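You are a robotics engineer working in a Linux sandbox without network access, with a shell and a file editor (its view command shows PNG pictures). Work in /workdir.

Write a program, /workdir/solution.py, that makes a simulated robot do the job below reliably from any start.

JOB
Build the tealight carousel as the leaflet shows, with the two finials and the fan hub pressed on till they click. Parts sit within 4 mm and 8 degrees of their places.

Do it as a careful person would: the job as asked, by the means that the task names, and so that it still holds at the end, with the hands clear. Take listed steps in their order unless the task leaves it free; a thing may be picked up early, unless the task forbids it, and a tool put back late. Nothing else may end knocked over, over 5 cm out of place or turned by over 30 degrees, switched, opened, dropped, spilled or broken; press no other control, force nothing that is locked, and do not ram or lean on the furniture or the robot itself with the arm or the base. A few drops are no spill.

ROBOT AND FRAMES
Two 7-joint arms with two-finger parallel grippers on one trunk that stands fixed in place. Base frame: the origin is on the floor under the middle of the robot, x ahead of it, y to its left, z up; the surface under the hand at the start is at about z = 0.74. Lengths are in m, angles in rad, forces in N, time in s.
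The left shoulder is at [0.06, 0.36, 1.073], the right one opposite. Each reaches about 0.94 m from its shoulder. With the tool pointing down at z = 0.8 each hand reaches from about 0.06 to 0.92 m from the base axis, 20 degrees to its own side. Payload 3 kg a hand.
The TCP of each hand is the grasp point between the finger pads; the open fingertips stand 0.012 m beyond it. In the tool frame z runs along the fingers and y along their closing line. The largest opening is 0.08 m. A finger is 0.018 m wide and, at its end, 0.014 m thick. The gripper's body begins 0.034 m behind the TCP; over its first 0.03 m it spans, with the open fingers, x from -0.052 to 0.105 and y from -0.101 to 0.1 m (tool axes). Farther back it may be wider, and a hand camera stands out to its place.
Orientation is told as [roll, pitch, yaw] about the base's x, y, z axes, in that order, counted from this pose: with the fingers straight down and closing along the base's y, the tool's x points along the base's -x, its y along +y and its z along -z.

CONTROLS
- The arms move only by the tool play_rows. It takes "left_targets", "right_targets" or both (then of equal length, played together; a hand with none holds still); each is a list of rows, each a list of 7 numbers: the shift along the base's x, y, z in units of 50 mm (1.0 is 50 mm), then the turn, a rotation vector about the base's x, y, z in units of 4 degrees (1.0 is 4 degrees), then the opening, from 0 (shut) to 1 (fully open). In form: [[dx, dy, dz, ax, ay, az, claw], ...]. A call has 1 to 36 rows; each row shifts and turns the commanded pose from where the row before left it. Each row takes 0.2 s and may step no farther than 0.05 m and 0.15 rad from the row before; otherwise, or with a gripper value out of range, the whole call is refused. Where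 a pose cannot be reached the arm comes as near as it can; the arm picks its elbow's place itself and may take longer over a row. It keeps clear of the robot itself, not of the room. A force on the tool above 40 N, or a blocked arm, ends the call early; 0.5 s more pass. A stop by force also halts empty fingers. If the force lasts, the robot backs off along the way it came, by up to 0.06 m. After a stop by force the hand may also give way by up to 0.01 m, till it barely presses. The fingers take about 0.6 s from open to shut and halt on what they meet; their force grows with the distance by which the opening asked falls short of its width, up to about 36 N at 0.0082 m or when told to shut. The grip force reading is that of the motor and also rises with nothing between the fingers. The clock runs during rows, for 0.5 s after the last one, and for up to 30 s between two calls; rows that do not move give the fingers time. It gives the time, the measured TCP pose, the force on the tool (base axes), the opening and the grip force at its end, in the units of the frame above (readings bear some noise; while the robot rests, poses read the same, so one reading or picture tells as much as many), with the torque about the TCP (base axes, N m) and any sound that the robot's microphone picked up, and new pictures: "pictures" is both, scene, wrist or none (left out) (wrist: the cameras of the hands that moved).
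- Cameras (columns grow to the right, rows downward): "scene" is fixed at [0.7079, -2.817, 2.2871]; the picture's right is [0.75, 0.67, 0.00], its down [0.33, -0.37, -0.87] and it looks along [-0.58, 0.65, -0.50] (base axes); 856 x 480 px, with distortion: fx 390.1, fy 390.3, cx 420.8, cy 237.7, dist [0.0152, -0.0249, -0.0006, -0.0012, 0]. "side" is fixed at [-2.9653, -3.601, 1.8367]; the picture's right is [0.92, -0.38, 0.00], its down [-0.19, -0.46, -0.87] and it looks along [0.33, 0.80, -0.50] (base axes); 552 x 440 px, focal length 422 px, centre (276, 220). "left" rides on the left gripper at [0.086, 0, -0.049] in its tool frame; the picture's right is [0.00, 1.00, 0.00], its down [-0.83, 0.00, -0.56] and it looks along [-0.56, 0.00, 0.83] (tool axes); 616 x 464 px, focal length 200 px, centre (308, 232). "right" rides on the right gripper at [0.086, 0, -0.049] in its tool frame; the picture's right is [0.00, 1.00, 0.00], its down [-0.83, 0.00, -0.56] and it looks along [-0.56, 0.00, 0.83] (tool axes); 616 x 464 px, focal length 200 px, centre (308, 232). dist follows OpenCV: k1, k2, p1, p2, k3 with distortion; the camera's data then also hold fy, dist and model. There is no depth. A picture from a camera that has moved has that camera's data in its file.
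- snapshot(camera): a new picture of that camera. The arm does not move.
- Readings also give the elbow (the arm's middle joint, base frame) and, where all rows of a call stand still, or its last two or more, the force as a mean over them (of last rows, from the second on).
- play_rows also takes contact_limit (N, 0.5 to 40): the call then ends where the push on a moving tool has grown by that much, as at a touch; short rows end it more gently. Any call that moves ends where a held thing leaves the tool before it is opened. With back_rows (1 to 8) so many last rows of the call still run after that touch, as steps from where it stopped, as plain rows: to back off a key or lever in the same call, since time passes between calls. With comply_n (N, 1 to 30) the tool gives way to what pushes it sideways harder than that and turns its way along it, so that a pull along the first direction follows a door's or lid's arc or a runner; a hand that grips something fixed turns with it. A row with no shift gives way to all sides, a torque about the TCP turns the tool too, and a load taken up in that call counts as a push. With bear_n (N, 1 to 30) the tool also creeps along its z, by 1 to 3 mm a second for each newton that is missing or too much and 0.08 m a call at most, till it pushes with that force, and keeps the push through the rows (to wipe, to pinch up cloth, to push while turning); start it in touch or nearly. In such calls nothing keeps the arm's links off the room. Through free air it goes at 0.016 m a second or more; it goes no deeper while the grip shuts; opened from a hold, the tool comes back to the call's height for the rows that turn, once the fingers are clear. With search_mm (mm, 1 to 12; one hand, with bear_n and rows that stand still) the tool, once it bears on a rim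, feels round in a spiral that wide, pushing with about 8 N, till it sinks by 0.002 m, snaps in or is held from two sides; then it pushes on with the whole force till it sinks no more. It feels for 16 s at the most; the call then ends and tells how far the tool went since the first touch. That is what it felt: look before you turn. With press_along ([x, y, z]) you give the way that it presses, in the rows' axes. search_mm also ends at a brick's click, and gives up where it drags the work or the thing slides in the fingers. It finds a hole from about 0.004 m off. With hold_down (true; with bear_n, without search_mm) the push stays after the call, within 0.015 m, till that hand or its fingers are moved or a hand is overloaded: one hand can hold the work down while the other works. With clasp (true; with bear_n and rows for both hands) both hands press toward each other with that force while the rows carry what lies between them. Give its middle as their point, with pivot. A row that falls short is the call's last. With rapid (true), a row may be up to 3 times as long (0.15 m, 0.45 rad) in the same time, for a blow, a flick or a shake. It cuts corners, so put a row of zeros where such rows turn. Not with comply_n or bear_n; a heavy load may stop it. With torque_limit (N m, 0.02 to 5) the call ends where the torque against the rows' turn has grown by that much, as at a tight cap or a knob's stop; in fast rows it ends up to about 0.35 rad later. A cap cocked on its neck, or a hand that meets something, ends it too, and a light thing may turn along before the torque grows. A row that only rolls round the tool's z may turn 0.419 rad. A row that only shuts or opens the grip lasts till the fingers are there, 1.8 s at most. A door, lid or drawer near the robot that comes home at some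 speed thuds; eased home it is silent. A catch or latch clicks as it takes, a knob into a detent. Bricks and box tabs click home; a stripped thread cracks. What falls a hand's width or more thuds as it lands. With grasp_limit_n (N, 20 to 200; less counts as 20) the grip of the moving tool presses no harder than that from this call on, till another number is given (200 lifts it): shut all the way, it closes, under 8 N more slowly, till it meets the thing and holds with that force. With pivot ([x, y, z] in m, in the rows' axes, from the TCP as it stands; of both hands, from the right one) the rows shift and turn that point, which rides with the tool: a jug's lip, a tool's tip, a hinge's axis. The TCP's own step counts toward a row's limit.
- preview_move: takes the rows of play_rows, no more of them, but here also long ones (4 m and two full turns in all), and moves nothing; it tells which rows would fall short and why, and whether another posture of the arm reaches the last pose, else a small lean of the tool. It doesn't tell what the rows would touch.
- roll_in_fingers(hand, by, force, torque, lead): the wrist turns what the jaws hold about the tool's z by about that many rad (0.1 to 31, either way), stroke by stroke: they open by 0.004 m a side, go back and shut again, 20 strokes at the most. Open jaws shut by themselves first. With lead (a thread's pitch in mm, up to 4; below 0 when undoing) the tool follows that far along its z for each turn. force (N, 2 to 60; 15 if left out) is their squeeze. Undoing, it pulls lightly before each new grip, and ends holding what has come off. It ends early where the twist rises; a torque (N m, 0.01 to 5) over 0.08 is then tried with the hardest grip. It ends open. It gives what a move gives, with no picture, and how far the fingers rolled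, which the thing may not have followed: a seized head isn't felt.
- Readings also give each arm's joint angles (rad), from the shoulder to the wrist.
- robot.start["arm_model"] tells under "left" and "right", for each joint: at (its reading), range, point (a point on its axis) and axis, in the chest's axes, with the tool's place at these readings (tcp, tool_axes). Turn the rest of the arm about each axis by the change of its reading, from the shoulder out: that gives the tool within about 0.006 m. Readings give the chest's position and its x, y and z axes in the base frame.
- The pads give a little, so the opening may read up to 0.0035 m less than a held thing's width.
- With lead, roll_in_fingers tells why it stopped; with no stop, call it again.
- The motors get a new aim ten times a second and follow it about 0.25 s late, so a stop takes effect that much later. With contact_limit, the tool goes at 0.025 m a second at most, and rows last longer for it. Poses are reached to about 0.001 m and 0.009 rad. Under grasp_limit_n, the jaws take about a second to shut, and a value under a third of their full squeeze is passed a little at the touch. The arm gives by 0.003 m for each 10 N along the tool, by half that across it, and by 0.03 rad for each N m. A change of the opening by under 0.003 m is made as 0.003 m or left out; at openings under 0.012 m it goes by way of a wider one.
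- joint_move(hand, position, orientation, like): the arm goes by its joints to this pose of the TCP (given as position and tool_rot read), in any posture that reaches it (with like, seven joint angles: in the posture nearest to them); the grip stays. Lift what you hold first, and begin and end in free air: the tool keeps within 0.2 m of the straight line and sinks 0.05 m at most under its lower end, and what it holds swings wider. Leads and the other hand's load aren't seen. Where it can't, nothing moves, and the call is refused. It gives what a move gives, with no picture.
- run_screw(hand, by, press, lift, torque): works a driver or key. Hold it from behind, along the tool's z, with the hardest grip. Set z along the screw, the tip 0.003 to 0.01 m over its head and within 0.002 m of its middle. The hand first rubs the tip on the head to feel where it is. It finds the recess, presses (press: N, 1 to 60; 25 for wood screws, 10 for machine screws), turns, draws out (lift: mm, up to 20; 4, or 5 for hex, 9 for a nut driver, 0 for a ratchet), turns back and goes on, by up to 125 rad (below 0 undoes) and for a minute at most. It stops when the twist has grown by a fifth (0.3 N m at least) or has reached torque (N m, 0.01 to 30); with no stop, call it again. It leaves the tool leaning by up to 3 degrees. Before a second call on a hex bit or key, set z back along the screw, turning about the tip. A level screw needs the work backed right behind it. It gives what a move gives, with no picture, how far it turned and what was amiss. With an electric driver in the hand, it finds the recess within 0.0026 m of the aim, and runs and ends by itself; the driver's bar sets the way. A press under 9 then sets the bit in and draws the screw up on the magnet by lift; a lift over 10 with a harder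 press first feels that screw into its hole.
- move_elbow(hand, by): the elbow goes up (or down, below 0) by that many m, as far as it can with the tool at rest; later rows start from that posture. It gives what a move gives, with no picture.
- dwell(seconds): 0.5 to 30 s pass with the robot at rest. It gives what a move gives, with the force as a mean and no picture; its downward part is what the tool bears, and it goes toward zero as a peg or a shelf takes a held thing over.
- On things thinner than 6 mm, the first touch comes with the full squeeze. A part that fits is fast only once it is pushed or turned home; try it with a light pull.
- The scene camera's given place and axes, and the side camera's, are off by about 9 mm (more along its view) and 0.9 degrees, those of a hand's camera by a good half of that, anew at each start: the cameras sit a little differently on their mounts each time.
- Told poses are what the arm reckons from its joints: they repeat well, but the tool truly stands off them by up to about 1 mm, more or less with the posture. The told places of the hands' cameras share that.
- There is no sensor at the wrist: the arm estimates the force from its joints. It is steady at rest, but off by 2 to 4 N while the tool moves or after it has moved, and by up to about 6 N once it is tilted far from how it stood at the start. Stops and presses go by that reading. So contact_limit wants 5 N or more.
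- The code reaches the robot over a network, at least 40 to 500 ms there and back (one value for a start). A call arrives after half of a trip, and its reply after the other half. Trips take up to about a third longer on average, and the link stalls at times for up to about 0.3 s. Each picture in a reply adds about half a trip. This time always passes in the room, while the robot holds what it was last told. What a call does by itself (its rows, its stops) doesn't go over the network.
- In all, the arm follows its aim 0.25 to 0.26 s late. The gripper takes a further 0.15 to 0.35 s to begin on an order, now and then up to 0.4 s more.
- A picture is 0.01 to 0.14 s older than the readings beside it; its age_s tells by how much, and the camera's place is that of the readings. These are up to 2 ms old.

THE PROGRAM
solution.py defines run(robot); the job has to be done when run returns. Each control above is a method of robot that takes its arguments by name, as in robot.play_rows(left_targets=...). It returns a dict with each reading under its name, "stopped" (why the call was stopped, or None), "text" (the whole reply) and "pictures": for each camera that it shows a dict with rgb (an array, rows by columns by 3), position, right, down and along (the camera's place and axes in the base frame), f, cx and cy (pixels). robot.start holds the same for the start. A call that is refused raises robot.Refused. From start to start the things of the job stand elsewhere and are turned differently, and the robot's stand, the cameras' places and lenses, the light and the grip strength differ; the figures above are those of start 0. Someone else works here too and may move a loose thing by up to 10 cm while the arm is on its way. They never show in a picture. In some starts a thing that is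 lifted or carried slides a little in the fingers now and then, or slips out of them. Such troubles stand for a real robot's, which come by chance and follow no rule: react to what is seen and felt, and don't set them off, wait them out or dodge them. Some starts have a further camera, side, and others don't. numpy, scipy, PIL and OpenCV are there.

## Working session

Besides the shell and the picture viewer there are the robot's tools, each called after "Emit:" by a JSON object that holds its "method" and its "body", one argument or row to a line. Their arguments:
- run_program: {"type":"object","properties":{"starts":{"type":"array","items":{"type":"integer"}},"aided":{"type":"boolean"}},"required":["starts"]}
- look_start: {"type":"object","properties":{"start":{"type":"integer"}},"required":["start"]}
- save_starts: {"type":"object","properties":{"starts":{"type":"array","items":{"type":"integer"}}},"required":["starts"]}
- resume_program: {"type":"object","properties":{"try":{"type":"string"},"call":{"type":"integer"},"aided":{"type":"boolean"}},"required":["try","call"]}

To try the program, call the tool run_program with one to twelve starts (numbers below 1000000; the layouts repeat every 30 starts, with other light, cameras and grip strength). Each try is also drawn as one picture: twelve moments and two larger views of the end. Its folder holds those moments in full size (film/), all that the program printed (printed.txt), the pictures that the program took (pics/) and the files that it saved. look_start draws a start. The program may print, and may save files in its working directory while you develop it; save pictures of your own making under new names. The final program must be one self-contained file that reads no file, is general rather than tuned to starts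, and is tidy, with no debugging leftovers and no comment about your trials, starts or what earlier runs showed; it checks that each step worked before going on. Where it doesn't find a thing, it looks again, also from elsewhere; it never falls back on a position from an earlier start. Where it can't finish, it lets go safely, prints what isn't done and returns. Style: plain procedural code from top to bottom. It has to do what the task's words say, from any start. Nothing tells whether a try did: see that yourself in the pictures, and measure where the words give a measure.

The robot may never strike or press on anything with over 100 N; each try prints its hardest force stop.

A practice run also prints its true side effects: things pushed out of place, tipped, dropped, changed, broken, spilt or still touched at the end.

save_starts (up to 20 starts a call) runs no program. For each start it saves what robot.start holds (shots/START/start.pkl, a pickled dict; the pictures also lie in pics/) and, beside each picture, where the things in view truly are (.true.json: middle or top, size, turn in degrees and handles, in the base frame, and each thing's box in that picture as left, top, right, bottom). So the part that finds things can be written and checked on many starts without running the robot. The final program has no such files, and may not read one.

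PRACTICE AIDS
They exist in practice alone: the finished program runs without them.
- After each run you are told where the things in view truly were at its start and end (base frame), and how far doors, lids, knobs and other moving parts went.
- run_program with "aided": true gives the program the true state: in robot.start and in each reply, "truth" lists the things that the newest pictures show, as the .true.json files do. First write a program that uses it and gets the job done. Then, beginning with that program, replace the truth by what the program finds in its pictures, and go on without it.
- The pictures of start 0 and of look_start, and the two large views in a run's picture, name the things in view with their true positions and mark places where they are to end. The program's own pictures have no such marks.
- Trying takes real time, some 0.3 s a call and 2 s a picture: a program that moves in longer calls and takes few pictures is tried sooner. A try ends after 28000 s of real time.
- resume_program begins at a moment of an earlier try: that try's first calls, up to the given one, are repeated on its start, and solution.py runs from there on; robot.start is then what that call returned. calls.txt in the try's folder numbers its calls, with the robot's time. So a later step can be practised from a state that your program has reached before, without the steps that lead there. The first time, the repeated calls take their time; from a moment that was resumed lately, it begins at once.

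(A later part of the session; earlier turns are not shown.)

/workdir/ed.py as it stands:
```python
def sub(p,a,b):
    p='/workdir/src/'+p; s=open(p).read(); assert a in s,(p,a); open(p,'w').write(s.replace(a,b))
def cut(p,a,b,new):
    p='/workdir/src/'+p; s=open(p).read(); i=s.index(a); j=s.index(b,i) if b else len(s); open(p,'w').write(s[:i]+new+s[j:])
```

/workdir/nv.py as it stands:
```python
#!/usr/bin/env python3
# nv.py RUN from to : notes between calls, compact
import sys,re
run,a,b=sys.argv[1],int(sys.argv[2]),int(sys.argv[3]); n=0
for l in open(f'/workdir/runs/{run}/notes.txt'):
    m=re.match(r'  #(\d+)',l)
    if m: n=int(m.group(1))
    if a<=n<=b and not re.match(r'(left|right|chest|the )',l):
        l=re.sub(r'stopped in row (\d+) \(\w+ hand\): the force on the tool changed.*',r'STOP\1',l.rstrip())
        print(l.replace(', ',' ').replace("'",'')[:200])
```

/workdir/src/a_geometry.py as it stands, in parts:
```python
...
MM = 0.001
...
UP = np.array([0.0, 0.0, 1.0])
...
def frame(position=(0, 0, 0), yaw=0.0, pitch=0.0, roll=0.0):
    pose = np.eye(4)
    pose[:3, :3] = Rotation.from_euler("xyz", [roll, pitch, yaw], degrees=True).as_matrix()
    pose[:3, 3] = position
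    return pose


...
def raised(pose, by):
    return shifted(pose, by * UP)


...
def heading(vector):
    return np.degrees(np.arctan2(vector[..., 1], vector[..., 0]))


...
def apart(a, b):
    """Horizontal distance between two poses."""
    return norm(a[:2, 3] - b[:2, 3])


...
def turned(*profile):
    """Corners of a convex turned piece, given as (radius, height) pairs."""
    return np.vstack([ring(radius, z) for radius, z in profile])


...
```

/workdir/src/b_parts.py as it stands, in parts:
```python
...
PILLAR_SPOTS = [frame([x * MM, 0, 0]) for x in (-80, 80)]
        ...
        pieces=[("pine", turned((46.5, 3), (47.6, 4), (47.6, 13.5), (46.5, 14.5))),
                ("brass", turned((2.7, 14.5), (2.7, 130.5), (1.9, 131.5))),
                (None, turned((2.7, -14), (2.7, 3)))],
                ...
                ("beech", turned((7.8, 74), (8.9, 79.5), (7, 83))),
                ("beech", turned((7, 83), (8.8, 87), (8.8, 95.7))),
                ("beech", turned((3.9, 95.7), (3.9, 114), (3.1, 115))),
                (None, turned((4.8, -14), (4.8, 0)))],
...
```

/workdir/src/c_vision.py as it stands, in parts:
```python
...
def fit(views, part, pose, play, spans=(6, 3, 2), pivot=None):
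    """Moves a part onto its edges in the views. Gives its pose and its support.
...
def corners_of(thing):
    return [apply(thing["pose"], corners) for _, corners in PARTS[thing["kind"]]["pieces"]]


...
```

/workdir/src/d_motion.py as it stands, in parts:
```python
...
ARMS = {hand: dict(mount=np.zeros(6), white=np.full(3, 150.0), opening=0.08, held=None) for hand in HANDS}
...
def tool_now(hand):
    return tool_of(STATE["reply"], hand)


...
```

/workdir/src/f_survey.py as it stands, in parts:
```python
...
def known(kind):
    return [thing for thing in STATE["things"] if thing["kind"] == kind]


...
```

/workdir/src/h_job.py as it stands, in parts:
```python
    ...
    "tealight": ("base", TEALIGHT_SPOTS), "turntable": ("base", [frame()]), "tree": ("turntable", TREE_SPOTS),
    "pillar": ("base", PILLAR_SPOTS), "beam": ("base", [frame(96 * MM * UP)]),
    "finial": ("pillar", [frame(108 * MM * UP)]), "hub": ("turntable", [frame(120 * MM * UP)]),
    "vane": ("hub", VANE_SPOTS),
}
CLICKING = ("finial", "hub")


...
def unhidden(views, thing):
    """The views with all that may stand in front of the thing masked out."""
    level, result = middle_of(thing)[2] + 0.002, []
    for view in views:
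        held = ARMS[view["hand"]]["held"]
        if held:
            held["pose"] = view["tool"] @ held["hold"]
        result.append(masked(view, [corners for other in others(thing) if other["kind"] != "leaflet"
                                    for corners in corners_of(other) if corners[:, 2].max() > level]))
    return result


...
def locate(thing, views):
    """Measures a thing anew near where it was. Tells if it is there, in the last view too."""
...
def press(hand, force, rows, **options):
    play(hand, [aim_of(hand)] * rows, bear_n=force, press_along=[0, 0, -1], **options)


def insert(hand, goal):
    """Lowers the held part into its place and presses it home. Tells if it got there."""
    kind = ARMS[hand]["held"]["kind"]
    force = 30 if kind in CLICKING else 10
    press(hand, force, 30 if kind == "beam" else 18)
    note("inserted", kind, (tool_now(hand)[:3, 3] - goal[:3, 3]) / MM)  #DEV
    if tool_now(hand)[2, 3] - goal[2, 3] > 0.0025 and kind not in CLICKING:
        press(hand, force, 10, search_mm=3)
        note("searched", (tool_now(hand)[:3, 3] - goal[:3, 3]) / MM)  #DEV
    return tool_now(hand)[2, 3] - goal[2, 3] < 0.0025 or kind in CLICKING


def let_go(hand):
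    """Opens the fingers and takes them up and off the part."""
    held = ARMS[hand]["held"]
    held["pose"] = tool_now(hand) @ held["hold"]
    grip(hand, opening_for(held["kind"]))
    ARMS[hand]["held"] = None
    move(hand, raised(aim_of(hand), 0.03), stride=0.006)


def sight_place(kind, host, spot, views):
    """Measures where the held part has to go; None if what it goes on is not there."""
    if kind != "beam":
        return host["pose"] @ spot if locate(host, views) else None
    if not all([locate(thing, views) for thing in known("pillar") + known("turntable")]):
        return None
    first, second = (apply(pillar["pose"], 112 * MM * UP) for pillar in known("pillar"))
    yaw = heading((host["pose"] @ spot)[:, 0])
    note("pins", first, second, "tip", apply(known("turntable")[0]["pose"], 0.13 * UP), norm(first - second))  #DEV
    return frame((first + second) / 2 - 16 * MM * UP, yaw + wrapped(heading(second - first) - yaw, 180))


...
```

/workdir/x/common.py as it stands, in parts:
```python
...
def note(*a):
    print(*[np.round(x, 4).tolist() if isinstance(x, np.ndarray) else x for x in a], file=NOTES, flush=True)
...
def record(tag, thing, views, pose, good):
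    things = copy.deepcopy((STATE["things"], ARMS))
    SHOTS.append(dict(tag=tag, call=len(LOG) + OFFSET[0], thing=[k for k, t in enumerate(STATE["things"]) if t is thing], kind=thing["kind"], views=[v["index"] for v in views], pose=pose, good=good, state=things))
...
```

```bash
cd /workdir; ./nv.py 015_start10 303 400 | grep -v "PIC\|p l 2 " ; python3 rv.py 015_start10 finial 300 6
```

```text
  #304 p l 21  t=605.8 [0.4798 0.0765 0.9381] [0.2 0.1 -80.4] F [-1.3 -0.6 -1.4] w 0.0232 30.2  {head pan tilt: [0.204 0.951]}
  #307 p l 7  t=609.5 [0.3905 0.0626 0.9378] [0.0 0.1 -80.8] F [0.6 -1.2 -2.8] w 0.0232 30.6  {head pan tilt: [0.204 0.951]}
  #309 p l 6  t=612.6 [0.4289 0.1098 0.9331] [-0.1 -0.1 -80.8] F [-2.1 -1.0 0.2] w 0.0232 31.1  {head pan tilt: [0.204 0.951]}
inspect beam 0.77 [0.0 0.5 -0.7 -0.0 -0.2 -0.3]
locate pillar 3 0.82 0.0 0 [-0.3 0.7 -0.0 -0.5 0.1 0.0] [0.4415 0.0296 0.7602] tilt 0.3
locate pillar 3 0.88 0.0 0 [-0.1 0.2 -0.4 0.1 -0.3 -0.0] [0.4158 0.1881 0.7597] tilt 0.0
locate turntable 3 0.93 0.1 3 [-0.7 -0.4 0.0 1.3 2.1 0.0] [0.4285 0.1094 0.7616] tilt 0.3
pins [0.4418 0.03 0.8722] [0.4158 0.1881 0.8717] tip [0.4291 0.1096 0.8916] 0.160238065558528
  #311 p l 6  t=616.1 [0.4283 0.1096 0.9096] [-0.1 -0.1 -80.8] F [-1.5 -1.5 -1.4] w 0.0232 31.0  {head pan tilt: [0.204 0.951]}
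inspect beam 0.84 [0.1 0.0 0.1 -0.0 0.1 0.0]
locate pillar 4 0.82 0.0 0 [-0.0 0.0 -0.0 0.0 0.0 -0.0] [0.4415 0.0296 0.7602] tilt 0.3
locate pillar 4 0.91 0.0 0 [0.0 0.0 -0.2 -0.0 -0.0 -0.0] [0.4158 0.1881 0.7595] tilt 0.0
locate turntable 4 0.93 0.67 16 [-0.0 0.1 0.1 0.0 0.0 -0.0] [0.4285 0.1095 0.7618] tilt 0.3
pins [0.4418 0.03 0.8722] [0.4158 0.1882 0.8715] tip [0.4292 0.1095 0.8918] 0.1602616496584948
  #314 p l 6 {contact_limit: 8} t=620.7 [0.4286 0.1091 0.8889] [-0.2 0.4 -81.3] F [-1.1 -0.4 -0.2] w 0.0232 31.2  {head pan tilt: [0.204 0.951]}
over [0.3 -0.2 22.5 0.3 0.2 -0.3]
  #315 p l 30 {bear_n: 10 press_along: [0 0 -1]} t=627.5 [0.4296 0.1085 0.8672] [0.0 0.1 -81.2] F [-2.9 0.8 9.3] w 0.0232 31.7  {head pan tilt: [0.204 0.951]}
inserted beam [1.3371 -0.8051 0.7926]
  #317 p l 6  t=631.1 [0.4283 0.1089 0.8915] [0.0 0.1 -81.2] F [0.3 -0.4 -2.0] w 0.0363 0.0  {head pan tilt: [0.204 0.951]}
locate beam 1 0.72 0.73 175 [-1.1 3.4 0.2 -0.0 0.0 0.3] [0.4291 0.1117 0.8568] tilt 0.0
CHECKPOINT 318 finial real 192
choose finial 1.07 left [0.3332 -0.1452 0.7735 -105.0 0.0 0.0] [0.4418 0.0301 0.8832 -80.8533 -0.1668 -0.2011]
  #322 p l 19  t=638.0 [0.3352 -0.2181 0.8338] [-0.1 0.1 -105.1] F [-2.0 -0.1 -2.6] w 0.0273 0.0  {head pan tilt: [0.204 0.951]}
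  #325 p l 8  t=641.8 [0.3335 -0.1449 0.8137] [-0.1 0.1 -105.1] F [-0.9 -1.1 -1.8] w 0.0273 0.1  {head pan tilt: [0.204 0.951]}
locate finial 2 0.89 0.91 35 [0.5 -0.2 0.5 0.0 0.0 -0.0] [0.3337 -0.1454 0.759] tilt 0.0
  #327 p l 5  t=644.8 [0.334 -0.1455 0.8036] [-0.1 0.1 -105.1] F [-2.2 0.6 -0.2] w 0.0273 0.1  {head pan tilt: [0.204 0.951]}
  #328 p l 6 {contact_limit: 7} t=646.7 [0.3339 -0.1455 0.7741] [-0.1 0.1 -105.1] F [-1.3 0.7 -0.3] w 0.0273 0.1  {head pan tilt: [0.204 0.951]}
  #330 p l 4  t=649.5 [0.3341 -0.1451 0.7889] [-0.1 0.1 -104.6] F [-1.3 -0.5 -2.1] w 0.0146 31.0  {head pan tilt: [0.204 0.951]}
  #332 p l 16  t=653.7 [0.4871 -0.003 0.9259] [-0.1 -0.2 -80.8] F [-2.3 -1.2 -0.1] w 0.0146 31.2  {head pan tilt: [0.204 0.951]}
  #334 p l 6  t=656.9 [0.4414 0.0292 0.9204] [-0.1 -0.2 -80.8] F [0.0 0.8 -0.3] w 0.0146 30.9  {head pan tilt: [0.204 0.951]}
inspect finial 0.83 [0.2 0.8 -0.5 0.1 0.8 -0.0]
locate pillar 2 0.85 0.0 0 [0.2 0.6 -0.0 -0.8 0.1 -0.0] [0.4417 0.0303 0.7601] tilt 1.0
  #336 p l 6  t=660.1 [0.4413 0.0322 0.8969] [-0.1 -2.0 -80.9] F [-0.6 -0.5 1.2] w 0.0146 31.3  {head pan tilt: [0.204 0.951]}
inspect finial 0.83 [-0.0 0.0 -0.3 0.1 -0.2 -0.0]
locate pillar 3 0.85 0.0 0 [0.0 0.2 -0.0 -1.4 0.6 0.0] [0.4417 0.0305 0.7601] tilt 2.5
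over [-0.0 0.6 10.1 -0.1 -0.0 -0.1]
  #339 p l 18 {bear_n: 30 press_along: [0 0 -1]} t=666.8 [0.446 0.0331 0.8803] [-0.6 -2.9 -80.9] F [-3.4 2.1 31.4] w 0.0149 31.0  {head pan tilt: [0.204 0.951]}
inserted finial [3.3627 -2.0951 -2.1182]
  #341 p l 6  t=670.8 [0.4425 0.0353 0.8954] [-1.0 -2.6 -80.9] F [-1.9 -3.1 -1.6] w 0.027 0.1  {head pan tilt: [0.204 0.951]}
locate finial 1 0.23 0.22 44 [-6.3 1.4 -0.1 2.4 -0.4 0.0] [0.4405 0.0341 0.8658] tilt 0.0
```

View /workdir/v/r.png

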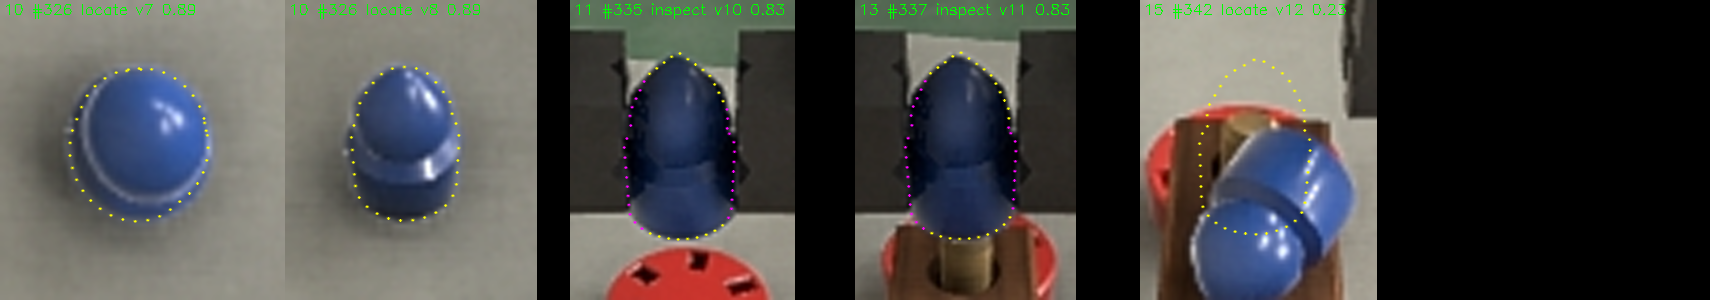

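```bash
cd /workdir; python3 - <<'E'
from ed import *
sub('h_job.py','''"beam": ("base", [frame(96 * MM * UP)]),
    "finial": ("pillar", [frame(108 * MM * UP)]),''','''"beam": ("base", [frame(95 * MM * UP)]),
    "finial": ("beam", [raised(spot, 12 * MM) for spot in PILLAR_SPOTS]),''')
sub('h_job.py','''CLICKING = ("finial", "hub")
''','''# The pins that stand out of the beam and take the parts that click, in those parts' frames.
PINS = {"finial": dict(pieces=[("beech", turned((3.9, 1), (3.9, 7), (3.1, 8)))], holes=[]),
        "hub": dict(pieces=[("brass", turned((2.7, -12), (2.7, 11), (1.9, 12)))], holes=[])}
''')
sub('g_grasp.py','15, 7)','15, 8)'); sub('g_grasp.py','24, 36)','24, 37)')
sub('b_parts.py','(2.7, 130.5), (1.9, 131.5)','(2.7, 131), (1.9, 132)')
sub('b_parts.py','(8.8, 87), (8.8, 95.7)','(8.8, 87), (8.8, 95)'); sub('b_parts.py','(3.9, 95.7)','(3.9, 95)')
cut('h_job.py','def insert','def let_go','''def insert(hand, goal):
    """Lowers the held part into its place and presses it home. Tells if it got there."""
    kind = ARMS[hand]["held"]["kind"]
    press(hand, 10, 30 if kind == "beam" else 18)
    note("inserted", kind, (tool_now(hand)[:3, 3] - goal[:3, 3]) / MM)  #DEV
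    if kind in PINS:
        for force in (16, 22, 30):
            press(hand, force, 12)
            note("pressed", kind, (tool_now(hand)[:3, 3] - goal[:3, 3]) / MM)  #DEV
        return True
    if tool_now(hand)[2, 3] - goal[2, 3] > 0.0025:
        press(hand, 10, 10, search_mm=3)
        note("searched", (tool_now(hand)[:3, 3] - goal[:3, 3]) / MM)  #DEV
    return tool_now(hand)[2, 3] - goal[2, 3] < 0.0025


''')
cut('h_job.py','    if kind != "beam":','    if not all([locate','''    if kind in PINS:
        beam = known("beam")[0]
        if not locate(beam, views):
            return None
        place = host["pose"] @ spot
        place = frame(place[:3, 3] if host is beam else beam["pose"][:3, 3] + 25 * MM * UP, heading(place[:, 0]))
        pose, good = fit(unhidden(views, beam), PINS[kind], place, [1, 1, 0, 0, 0, 0], (5, 3, 2))
        note("pin", round(good, 2), (pose[:3, 3] - place[:3, 3]) / MM)  #DEV
        record("pin", ARMS[views[-1]["hand"]]["held"], views, pose, good)  #DEV
        return pose if apart(pose, place) < 0.0015 else place
    if kind != "beam":
        return host["pose"] @ spot if locate(host, views) else None
''')
sub('h_job.py','- 16 * MM * UP','- 17 * MM * UP')
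sub('h_job.py','''                                    for corners in corners_of(other) if corners[:, 2].max() > level]))''','''                                    for corners in corners_of(other) if corners[:, 2].max() > level]))''')
E
sed -n '/^def unhidden/,/^def as_seen/p' src/h_job.py
```

```text
def unhidden(views, thing):
    """The views with all that may stand in front of the thing masked out."""
    level, result = middle_of(thing)[2] + 0.002, []
    for view in views:
        held = ARMS[view["hand"]]["held"]
        if held:
            held["pose"] = view["tool"] @ held["hold"]
        result.append(masked(view, [corners for other in others(thing) if other["kind"] != "leaflet"
                                    for corners in corners_of(other) if corners[:, 2].max() > level]))
    return result


def as_seen(thing):
```

```bash
cd /workdir; ls; wc -l src/*.py
```

```text
ba.py
build.py
cal0_left_cam.pkl
cal0_left_mix.pkl
cal0_left_tool.pkl
cal0_right_cam.pkl
cal0_right_mix.pkl
cal0_right_tool.pkl
cs.py
dev.py
ds.py
ed.py
geo.py
lib0.py
m1.py
m2.py
mont.py
nv.py
pics
runs
rv.py
shape.py
shots
solution.py
src
start0
t1.py
t10.py
t11.py
t2.py
t3.py
t4.py
t5.py
t6.py
t7.py
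t8.py
t9.py
truth.py
v
vw.py
x
   96 src/a_geometry.py
   81 src/b_parts.py
  357 src/c_vision.py
   79 src/d_motion.py
  151 src/e_room.py
  109 src/f_survey.py
  108 src/g_grasp.py
  207 src/h_job.py
 1188 total
```

```bash
cd /workdir; cat src/a_geometry.py src/b_parts.py
```

```text
"""Builds the tealight carousel in the leaflet's order with the two hand cameras.

Poses are 4 x 4 matrices in the base frame, lengths are in metres and angles in
degrees. The shapes of the parts and of the hand are written in millimetres.
"""
from functools import lru_cache

import cv2
import numpy as np
from numpy.linalg import inv, norm
from scipy.optimize import least_squares
from scipy.spatial import ConvexHull
from scipy.spatial.transform import Rotation

MM = 0.001
HANDS = ("left", "right")
UP = np.array([0.0, 0.0, 1.0])


# ---------------------------------------------------------------- geometry

def frame(position=(0, 0, 0), yaw=0.0, pitch=0.0, roll=0.0):
    pose = np.eye(4)
    pose[:3, :3] = Rotation.from_euler("xyz", [roll, pitch, yaw], degrees=True).as_matrix()
    pose[:3, 3] = position
    return pose


def apply(pose, points):
    return np.asarray(points, float) @ pose[:3, :3].T + pose[:3, 3]


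def shifted(pose, by):
    result = pose.copy()
    result[:3, 3] += by
    return result


def raised(pose, by):
    return shifted(pose, by * UP)


def nudged(pose, step):
    """The pose shifted by step[:3] and turned about its own origin by the rotation vector step[3:]."""
    result = pose.copy()
    result[:3, :3] = Rotation.from_rotvec(step[3:], degrees=True).as_matrix() @ pose[:3, :3]
    result[:3, 3] += step[:3]
    return result


def step_between(start, end):
    turn = Rotation.from_matrix(end[:3, :3] @ start[:3, :3].T).as_rotvec(degrees=True)
    return np.r_[end[:3, 3] - start[:3, 3], turn]


def heading(vector):
    return np.degrees(np.arctan2(vector[..., 1], vector[..., 0]))


def toward(angle):
    return np.array([np.cos(np.radians(angle)), np.sin(np.radians(angle)), 0.0])


def wrapped(angle, period=360.0):
    return (angle + period / 2) % period - period / 2


def tilt(pose):
    return np.degrees(np.arccos(np.clip(pose[..., 2, 2], -1, 1)))


def apart(a, b):
    """Horizontal distance between two poses."""
    return norm(a[:2, 3] - b[:2, 3])


def ring(radius, z):
    angle = np.linspace(0, 2 * np.pi, int(24 + radius), endpoint=False)
    return MM * np.c_[radius * np.cos(angle), radius * np.sin(angle), np.full(len(angle), z)]


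def turned(*profile):
    """Corners of a convex turned piece, given as (radius, height) pairs."""
    return np.vstack([ring(radius, z) for radius, z in profile])


def block(xs, ys, zs):
    return MM * np.array([[x, y, z] for x in xs for y in ys for z in zs], float)


def border(half_x, half_y, z):
    """Points round a rectangle."""
    steps = np.linspace(-0.9, 0.9, 7)
    return np.vstack([block(half_x * steps, (-half_y, half_y), [z]), block((-half_x, half_x), half_y * steps, [z])])


# ---------------------------------------------------------------- the parts

# Colours after white balance: log red/green, log blue/green, tolerance, least and most brightness.
COLOURS = {
    "brown": (0.43, -0.43, 0.15, 0, 9), "pine": (0.16, -0.33, 0.12, 0, 9), "beech": (0.25, -0.44, 0.15, 0, 9),
    "red": (1.05, -0.08, 0.45, 0, 9), "green": (-0.62, -0.55, 0.29, 0, 9), "blue": (-0.35, 0.55, 0.37, 0, 9),
    "brass": (0.28, -0.90, 0.42, 0, 9), "wax": (0.05, -0.115, 0.065, 0.55, 9), "metal": (0.0, 0.0, 0.12, 0, 9),
    "paper": (0.035, -0.075, 0.08, 0.55, 9), "grey": (0.0, -0.02, 0.08, 0.15, 0.85),
}
PILLAR_SPOTS = [frame([x * MM, 0, 0]) for x in (-80, 80)]
TEALIGHT_SPOTS = [frame(MM * (75 * toward(angle) - 7 * UP)) for angle in (50, 130, 230, 310)]
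TREE_SPOTS = [frame(MM * (31 * toward(angle) + 14.5 * UP)) for angle in (30, 150, 270)]
VANE_SPOTS = [frame(MM * (21 * toward(angle) + 25.5 * UP), angle) for angle in range(0, 360, 60)]
BLADE = np.vstack([block([x], (-y, y), (-1.1, 1.1)) for x, y in ((25, 5), (47, 16), (85, 21), (93, 15), (96, 0.1))])
BLADE_SPOT = frame([0, 0, 6 * MM], roll=25)
SHEET = frame(pitch=-60)

# Each thing: its convex pieces with their colours, the outlines of its holes, and after how many degrees round its
# upright axis it looks the same (0: always). Flat things also give points just inside and outside their face.
PARTS = {
    "base": dict(
        pieces=[("brown", turned((100, -20), (100, -1.5), (98.5, 0)))], period=180,
        holes=[ring(3.0, -1)] + [apply(spot, ring(5.0, -1)) for spot in PILLAR_SPOTS],
        inside=np.vstack([ring(90, 0)[::4], ring(45, 0)[::8]]), outside=ring(112, -10)[::5]),
    "tray": dict(
        pieces=[("grey", block((-150, 150), (-130, 130), (-18, 0)))], period=180, holes=[],
        inside=border(142, 122, 0), outside=border(162, 142, -9)),
    "rack": dict(
        pieces=[("grey", block((-150, 150), (-130, 130), (-18, 0))), (None, block((-140, 140), (1, 17), (0, 16)))],
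        period=360, holes=[], inside=border(142, 122, 0), outside=border(162, 142, -9)),
    "leaflet": dict(
        pieces=[("paper", apply(SHEET, block((5, 305), (-211, 211), (-2, 0))))], period=360, holes=[],
        inside=apply(SHEET, np.vstack([block([12], range(-200, 201, 25), [0]),
                                       block(range(30, 300, 30), (-204, 204), [0])])),
        outside=np.vstack([block([-8], range(-200, 201, 25), [0]),
                           apply(SHEET, block(range(20, 150, 20), (-222, 222), [0]))])),
    "tealight": dict(
        pieces=[("metal", turned((18.9, 0), (18.9, 15)))], period=0, holes=[], face=ring(18.7, 15),
        inside=np.vstack([ring(16, 15)[::3], ring(8, 15)[::8]]), outside=ring(23, 15)[::4]),
    "turntable": dict(
        pieces=[("pine", turned((46.5, 3), (47.6, 4), (47.6, 13.5), (46.5, 14.5))),
                ("brass", turned((2.7, 14.5), (2.7, 131), (1.9, 132))),
                (None, turned((2.7, -14), (2.7, 3)))],
        holes=[apply(spot, ring(3.5, -1)) for spot in TREE_SPOTS], period=120),
    "tree": dict(
        pieces=[("green", turned((11.6, 8.7), (11.6, 16.3), (9, 23))),
                ("green", turned((9.5, 23), (9.5, 27), (5.8, 34))),
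                ("green", turned((6.6, 34), (0.3, 47.5))),
                ("beech", turned((7.3, 0), (7.3, 8.7))), (None, turned((3.4, -8), (3.4, 0)))],
        holes=[], period=0),
    "pillar": dict(
        pieces=[("beech", turned((7.4, 19), (8.6, 35), (8.6, 62), (7.8, 74))),
                ("beech", turned((8.7, 0), (8.7, 9.3), (7, 13))),
                ("beech", turned((7, 13), (8.9, 16.5), (7.4, 20))),
                ("beech", turned((7.8, 74), (8.9, 79.5), (7, 83))),
                ("beech", turned((7, 83), (8.8, 87), (8.8, 95))),
                ("beech", turned((3.9, 95), (3.9, 114), (3.1, 115))),
                (None, turned((4.8, -14), (4.8, 0)))],
        holes=[], period=0),
    "beam": dict(
        pieces=[("brown", np.vstack([block((-93, 93), (-11.9, 11.9), (1.4, 10.6)),
                                     block((-91.6, 91.6), (-10.5, 10.5), (0, 12))]))],
        holes=[ring(3.5, 10.3)] + [apply(spot, ring(4.4, 10.3)) for spot in PILLAR_SPOTS], period=180),
    "finial": dict(
        pieces=[("blue", turned((7.5, 0), (7.5, 9.6))),
                ("blue", turned((6.4, 9.6), (6.4, 14.3), (4.3, 18.4), (0.3, 21.9)))],
        holes=[], period=0),
    "hub": dict(
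        pieces=[("red", turned((28.3, 10), (29.1, 10.8), (29.1, 24.7), (28.3, 25.5))),
                ("red", turned((11, 0), (11.8, 0.8), (11.8, 10)))],
        holes=[apply(spot, block((-4.7, 4.7), (-3.1, 3.1), [-0.6])) for spot in VANE_SPOTS], period=60),
    "vane": dict(
        pieces=[("pine", apply(BLADE_SPOT, BLADE)),
                ("pine", block((-6.1, 35), (-5, 5), (0, 11.7))),
                (None, block((-4.5, 4.5), (-2.8, 2.8), (-10.3, 0)))],
        holes=[], period=360,
        inside=np.vstack([block(range(-3, 50, 8), [0], [6]), apply(BLADE_SPOT, block((52, 70, 88), (-13, 0, 13), [0]))]),
        outside=np.vstack([block((-2, 10, 22), (-15, 15), [6]), block((-15, 104), (-6, 0, 6), [6])])),
}
```

```bash
cd /workdir; cat src/c_vision.py
```

```text
# ---------------------------------------------------------------- seeing

CAMERA_PLACE = np.array([0.086, 0.0, -0.049])
FINGERS_DOWN = np.diag([-1.0, 1.0, -1.0, 1.0])


def tool_of(reply, hand):
    roll, pitch, yaw = np.degrees(reply[hand + "_tool_rot"])
    return frame(reply[hand + "_position"], yaw, pitch, roll) @ FINGERS_DOWN


def make_view(reply, picture, hand, mount, white):
    axes = Rotation.from_matrix(np.c_[picture["right"], picture["down"], picture["along"]]).as_matrix()
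    view = dict(hand=hand, tool=tool_of(reply, hand), opening=reply[hand + "_width"], axes=axes, f=picture["f"],
                centre=np.array([picture["cx"], picture["cy"]]) - 0.5, rgb=picture["rgb"].astype(np.float32),
                white=np.float32(white), maps={})
    return aim_view(view, mount)


def project(view, points):
    local = (points - view["camera"][:3, 3]) @ view["camera"][:3, :3]
    return view["centre"] + view["f"] * local[..., :2] / np.maximum(local[..., 2:], 0.005)


def sample(image, pixels):
    """The image's values at pixel positions of any shape; 0 outside it."""
    flat = np.clip(pixels, -9, 9999).reshape(-1, 2).astype(np.float32)
    grid = np.pad(flat, ((0, 512 - len(flat) % 512), (0, 0))).reshape(-1, 512, 2)
    values = cv2.remap(image, grid, None, cv2.INTER_LINEAR)
    return values.reshape(-1, *image.shape[2:])[:len(flat)].reshape(pixels.shape[:-1] + image.shape[2:])


def hand_pieces(opening):
    """Fingers and palm as convex pieces in the tool frame."""
    finger = MM * np.array([[x, y, z] for x in (-10.5, 10.5)
                            for y, z in ((-0.5, 13), (15, 13), (27, -18), (27, -36), (-0.5, -36))])
    finger[:, 1] += opening / 2
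    return [finger, finger * [1, -1, 1], block((-23, 23), (-102, 102), (-33, -70))]


def place_camera(view, mount):
    view["camera"] = np.eye(4)
    view["camera"][:3, :3] = view["axes"] @ Rotation.from_rotvec(mount[3:], degrees=True).as_matrix()
    view["camera"][:3, 3] = apply(view["tool"], CAMERA_PLACE + mount[:3])


def masked(view, pieces):
    """The view with these pieces, given by their corners in the room, left out of account."""
    free = view["free"].copy()
    for corners in pieces:
        hull = cv2.convexHull(np.clip(project(view, corners), -9999, 9999).round().astype(np.int32))
        cv2.fillConvexPoly(free, hull, 0)
        cv2.polylines(free, [hull], True, 0, 2)
    return dict(view, free=free)


def aim_view(view, mount):
    """Corrects the view's camera by its mounting error and masks the hand out of the picture."""
    place_camera(view, mount)
    view["free"] = np.pad(np.ones(np.array(view["rgb"].shape[:2]) - 8, np.float32), 4)
    view["free"] = masked(view, [apply(view["tool"], piece) for piece in hand_pieces(view["opening"])])["free"]
    return view


def likeness(view, colour):
    """Per pixel, from 0 to 1, how well the picture matches a colour."""
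    if colour not in view["maps"]:
        soft = cv2.GaussianBlur(view["rgb"], (0, 0), 1.0) / view["white"] + 0.04
        light = soft.mean(axis=2)
        if colour == "dark":
            match = 1 / (1 + (light / cv2.GaussianBlur(light, (0, 0), 7) / 0.7) ** 4)
        else:
            red, blue, tolerance, least, most = COLOURS[colour]
            distance = np.hypot(np.log(soft[..., 0] / soft[..., 1]) - red, np.log(soft[..., 2] / soft[..., 1]) - blue)
            match = np.clip(0.5 + 5 * np.minimum(light - least, most - light), 0, 1) / (1 + (distance / tolerance) ** 4)
        view["maps"][colour] = match.astype(np.float32)
    return view["maps"][colour]


def trace(view, pose, corners):
    """Points along a convex piece's outline in the picture: in the part's frame, as pixels, and their normals."""
    pixels = project(view, apply(pose, corners))
    order = cv2.convexHull(pixels.astype(np.float32), returnPoints=False)[:, 0]
    order = np.r_[order, order[0]]
    sides = np.diff(pixels[order], axis=0)
    lengths = norm(sides, axis=1) + 1e-9
    ends = np.cumsum(lengths)
    along = np.linspace(0, ends[-1], int(np.clip(ends[-1] / 2.5, 10, 160)), endpoint=False) + 1e-6
    side = np.minimum(np.searchsorted(ends, along), len(ends) - 1)
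    share = (1 - (ends[side] - along) / lengths[side])[:, None]
    points = corners[order[side]] * (1 - share) + corners[order[side + 1]] * share
    normals = sides[side][:, ::-1] * [1, -1] / lengths[side, None]
    return points, project(view, apply(pose, points)), normals


def covered(pixels, outline):
    """Which pixels lie within a traced outline."""
    _, rim, normals = outline
    return ((pixels[:, None] - rim) * normals).sum(axis=2).max(axis=1) < 0


def outlines(view, part, pose):
    """The visible outlines of a part as (colour, points, pixels, normals)."""
    traces = [trace(view, pose, corners) for _, corners in part["pieces"]]
    result = []
    for (colour, _), own in zip(part["pieces"], traces):
        keep = np.ones(len(own[0]), bool)
        for other in traces:
            if other is not own:
                keep &= ~covered(own[1] + 0.3 * own[2], other)
        if colour in COLOURS:
            result.append((colour, *(array[keep] for array in own)))
    flats = [("dark", hole, 0.45) for hole in part["holes"]]
    if "face" in part:
        flats.append(("wax", part["face"], 0.15))
    for colour, corners, least in flats:
        sight = view["camera"][:3, 3] - apply(pose, corners.mean(axis=0))
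        if sight @ pose[:3, 2] > least * norm(sight):
            result.append((colour, *trace(view, pose, corners)))
    return result


def find_edges(view, part, pose, span):
    """Looks up to span pixels across the part's outline for its true edge.

    Gives one row for each outline point in view: the point (3), its edge's pixel (2), the normal (2) and a weight.
    """
    rows = [np.zeros((0, 8))]
    offsets = np.arange(-span - 2.5, span + 2.6, 0.5)
    for colour, points, pixels, normals in outlines(view, part, pose):
        seen = sample(view["free"], pixels) > 0.99
        if not seen.any():
            continue
        points, pixels, normals = points[seen], pixels[seen], normals[seen]
        across = pixels[:, None] + normals[:, None] * offsets[:, None]
        along = normals[:, None, ::-1] * [0.8, -0.8]
        rgb = sum(sample(view["rgb"], across + side * along) for side in (-1, 0, 1)) / (3 * view["white"])
        match = sample(likeness(view, colour), across) * sample(view["free"], across)
        change = norm(rgb[:, 6:-2] - rgb[:, 2:-6], axis=2)
        strength = change * match[:, :-8] * (1.0 if colour == "metal" else 1.15 - match[:, 8:])
        peaks = (change[:, 1:-1] >= change[:, :-2]) & (change[:, 1:-1] >= change[:, 2:])
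        strength = strength[:, 1:-1] * peaks * sample(view["free"], across[:, 9:-1])
        best = np.argmax(strength / (1 + (offsets[5:-5] / span) ** 2), axis=1)
        index = np.arange(len(best))
        before, at, after = (change[index, best + k] for k in range(3))
        offset = offsets[best + 5] + 0.25 * np.clip((after - before) / (2 * at - before - after + 1e-9), -1, 1)
        contrast = strength[index, best] / (0.2 + 0.8 * np.minimum(rgb[index, best + 5].mean(axis=1), 1))
        weight = np.clip((contrast - 0.02) / 0.06, 0, 1)
        rows.append(np.c_[points, pixels + normals * offset[:, None], normals, weight])
    return np.vstack(rows)


def misfit(view, pose, edges):
    """How many pixels each outline point lies off its edge."""
    return ((project(view, apply(pose, edges[:, :3])) - edges[:, 3:5]) * edges[:, 5:7]).sum(axis=1)


def support(views, pose, edges):
    """The share of the outline in view that lies on an edge of the right colour."""
    good = np.concatenate([rows[:, 7] * (np.abs(misfit(view, pose, rows)) < 1.0) for view, rows in zip(views, edges)])
    return good.sum() / max(len(good), 20)


def robust(errors, scale):
    return np.sign(errors) * scale * np.sqrt(np.log1p((errors / scale) ** 2))


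def fit(views, part, pose, play, spans=(6, 3, 2), pivot=None):
    """Moves a part onto its edges in the views. Gives its pose and its support.

    play tells how far it may be off along (mm) and about (degrees) the axes of pivot, by default those of the room.
    """
    play = np.array(play, float) * [MM, MM, MM, 1, 1, 1]
    free = np.eye(6)[:, play > 0] * play[:, None]
    values = np.zeros(free.shape[1])
    pivot = frame(pose[:3, 3]) if pivot is None else pivot
    offset = inv(pivot) @ pose

    def moved(trial):
        return pivot @ nudged(np.eye(4), free @ trial) @ offset

    def errors(trial):
        now = moved(trial)
        return np.concatenate([rows[:, 7] * robust(misfit(view, now, rows), span / 4)
                               for view, rows in zip(views, edges)] + [trial])

    for span in spans:
        edges = [find_edges(view, part, moved(values), span) for view in views]
        values = least_squares(errors, values, max_nfev=8).x
    return moved(values), support(views, moved(values), edges)


def colour_score(views, colour, points, facing=None):
    """The mean match with a colour over points (... x n x 3) in all views that show them, or their face."""
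    total = weight = 0
    for view in views:
        pixels = project(view, points)
        free = sample(view["free"], pixels)
        sight = view["camera"][:3, 3] - points[..., 0, :]
        distance = norm(sight, axis=-1)
        trust = np.minimum(0.3 / distance, 1) ** 2
        if facing is not None:
            trust = trust * np.clip(((sight * facing).sum(axis=-1) / distance - 0.15) / 0.2, 0, 1)
        total = total + trust * (free * sample(likeness(view, colour), pixels)).sum(axis=-1)
        weight = weight + trust * free.sum(axis=-1)
    return total / (weight + 0.15 * points.shape[-2])


def spin_onto_holes(views, part, pose):
    """The pose turned about its own axis till its holes lie on dark spots."""
    middles = np.array([hole.mean(axis=0) for hole in part["holes"]])
    yaws = np.arange(-part["period"] / 2 - 2, part["period"] / 2 + 2.1)
    scores = colour_score(views, "dark", np.array([apply(pose @ frame(yaw=yaw), middles) for yaw in yaws]))
    return pose @ frame(yaw=yaws[2 + np.argmax(np.convolve(scores, np.ones(5), "valid") - 0.002 * np.abs(yaws[2:-2]))])


def measure(views, part, pose, play, pivot=None):
    """Fits a part to the views from a pose that is nearly right. Gives its pose and its support."""
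    if part["holes"] and part["period"] < 180:
        pose = fit(views, dict(part, holes=[]), pose, play, (8, 4), pivot)[0]
        pose = spin_onto_holes(views, part, pose)
    return fit(views, part, pose, play, (8, 5, 4, 3, 2), pivot)


def solve_mount(views, base):
    """Finds how the camera truly sits on the hand from several views of the base.

    Gives the mounting error, the base's pose and the support of the worst view.
    """
    scale = np.array([10 * MM] * 3 + [1.0] * 3 + [20 * MM, 20 * MM, 5 * MM, 10.0])
    values = np.zeros(10)

    def arrange(trial):
        trial = trial * scale
        for view in views:
            place_camera(view, trial[:6])
        return nudged(base, np.r_[trial[6:9], 0, 0, trial[9]])

    for span in (28, 10, 4, 3, 2, 2):
        pose = arrange(values)
        for view in views:
            aim_view(view, values[:6] * scale[:6])
        if span == 3:
            spun = spin_onto_holes(views, PARTS["base"], pose)
            base[:3, :3], pose = spun[:3, :3], spun
        part = PARTS["base"] if span <= 3 else dict(PARTS["base"], holes=[])
        edges = [find_edges(view, part, pose, span) for view in views]

        def errors(trial):
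            moved = arrange(trial)
            return np.concatenate([rows[:, 7] * robust(misfit(view, moved, rows), span / 4)
                                   for view, rows in zip(views, edges)] + [trial])

        values = least_squares(errors, values, max_nfev=15).x
    pose = arrange(values)
    return values[:6] * scale[:6], pose, min(support([view], pose, [rows]) for view, rows in zip(views, edges))


def probes(part):
    """The colour by which a part is found, and points within it that must show that colour."""
    colour = "wax" if "face" in part else part["pieces"][0][0]
    if "inside" in part:
        return colour, part["inside"]
    own = [corners for each, corners in part["pieces"] if each == colour]
    pick = np.random.default_rng(0)
    return colour, np.vstack([corners.mean(axis=0) + share * pick.permutation(corners - corners.mean(axis=0))[:count]
                              for corners in own for share, count in ((0.9, 24 // len(own)), (0.5, 12 // len(own)))])


def pose_scores(views, part, places, turns):
    """How well the part shows with the middle of its probes at these places and turned by these matrices."""
    colour, inside = probes(part)
    facing = turns[..., 2] if "face" in part else None
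    scores = [colour_score(views, colour, places[..., None, :] + (points - inside.mean(axis=0)) @ turns.swapaxes(-1, -2),
                           facing) for points in (inside, part.get("outside")) if points is not None]
    return scores[0] - sum(scores[1:])


def climb(views, part, place, turn, play):
    """Betters a rough pose by trying poses round it."""
    dice = np.random.default_rng(0)
    for size in (1.0, 0.6, 0.35, 0.2):
        steps = np.vstack([np.zeros(6), dice.uniform(-size, size, (150, 6)) * play])
        places = place + MM * steps[:, :3]
        turns = Rotation.from_rotvec(steps[:, 3:], degrees=True).as_matrix() @ turn
        scores = pose_scores(views, part, places, turns)
        best = np.argmax(np.where(scores >= scores.max() - 0.01, -norm(
            places - places[scores >= scores.max() - 0.01].mean(axis=0), axis=1), -np.inf))
        place, turn = places[best], turns[best]
    pose = np.eye(4)
    pose[:3, :3], pose[:3, 3] = turn, place - turn @ probes(part)[1].mean(axis=0)
    return pose, scores[best]


def attitudes(part, tumbled):
    """The ways in which a part may lie, as rotation matrices."""
    yaws = np.arange(0, 360, 20)
    if not tumbled:
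        angles = [(0, 0, yaw) for yaw in np.arange(0, part["period"] if part["period"] >= 180 else 1, 10)]
    elif part["period"] >= 180:
        angles = [(roll, 0, yaw) for roll in range(0, part["period"], 45) for yaw in yaws]
    else:
        angles = [(0, 0, 0), (180, 0, 0)] + [(0, pitch, yaw) for pitch in range(23, 160, 22) for yaw in yaws]
    return Rotation.from_euler("xyz", angles, degrees=True).as_matrix()


def lattice(centre, reach, step):
    axes = [middle + np.arange(-span, span + 1e-6, step) for middle, span in zip(centre, reach)]
    return np.stack(np.meshgrid(*axes, indexing="ij"), axis=-1).reshape(-1, 3)


def corners_of(thing):
    return [apply(thing["pose"], corners) for _, corners in PARTS[thing["kind"]]["pieces"]]


def middle_of(thing):
    return apply(thing["pose"], probes(PARTS[thing["kind"]])[1].mean(axis=0))


def find_flat(views, kind, places, yaws):
    """The pose of the base, a tray or the leaflet among these places and yaws, and how well it shows there."""
    part = PARTS[kind]
    turns = Rotation.from_euler("z", np.array(yaws, float)[:, None], degrees=True).as_matrix()
    middles = places[:, None] + turns @ part["inside"].mean(axis=0)
    scores = pose_scores(views, part, middles, turns)
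    place, turn = np.unravel_index(np.argmax(scores), scores.shape)
    return climb(views, part, middles[place, turn], turns[turn], [10, 10, 0, 0, 0, 4])


def find_parts(views, kind, places, count, tumbled):
    """Up to count things of a kind whose middles lie at any of these places."""
    part = PARTS[kind]
    colour, inside = probes(part)
    turns = attitudes(part, tumbled)
    sway = 15 if tumbled else 3 if kind == "vane" else 0
    play = [4, 4, 4, sway, sway, 12 if tumbled or part["period"] >= 180 else 0]
    shown = colour_score(views, colour, places[:, None])
    places = places[np.argsort(-shown)[:np.clip(np.sum(shown > 0.2), 1, 12000 if len(turns) < 5 else 2500)]]
    scores = np.vstack([pose_scores(views, part, some[:, None], turns)
                        for some in np.array_split(places, len(places) * len(turns) // 20000 + 1)])
    found = []
    for _ in range(count + 6):
        place, turn = np.unravel_index(np.argmax(scores), scores.shape)
        if scores[place, turn] < 0.3 or len(found) == count:
            break
        scores[norm(places - places[place], axis=1) < 0.015] = 0
        pose, score = climb(views, part, places[place], turns[turn], play)
        if score < 0.35:
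            continue
        pose, good = measure(views, part, pose, play)
        if good > 0.35:
            found.append(dict(kind=kind, pose=pose, host=None, good=good, score=score))
            views = [masked(view, corners_of(found[-1])) for view in views]
            scores[norm(places - middle_of(found[-1]), axis=1) < 0.025] = 0
    return found
```

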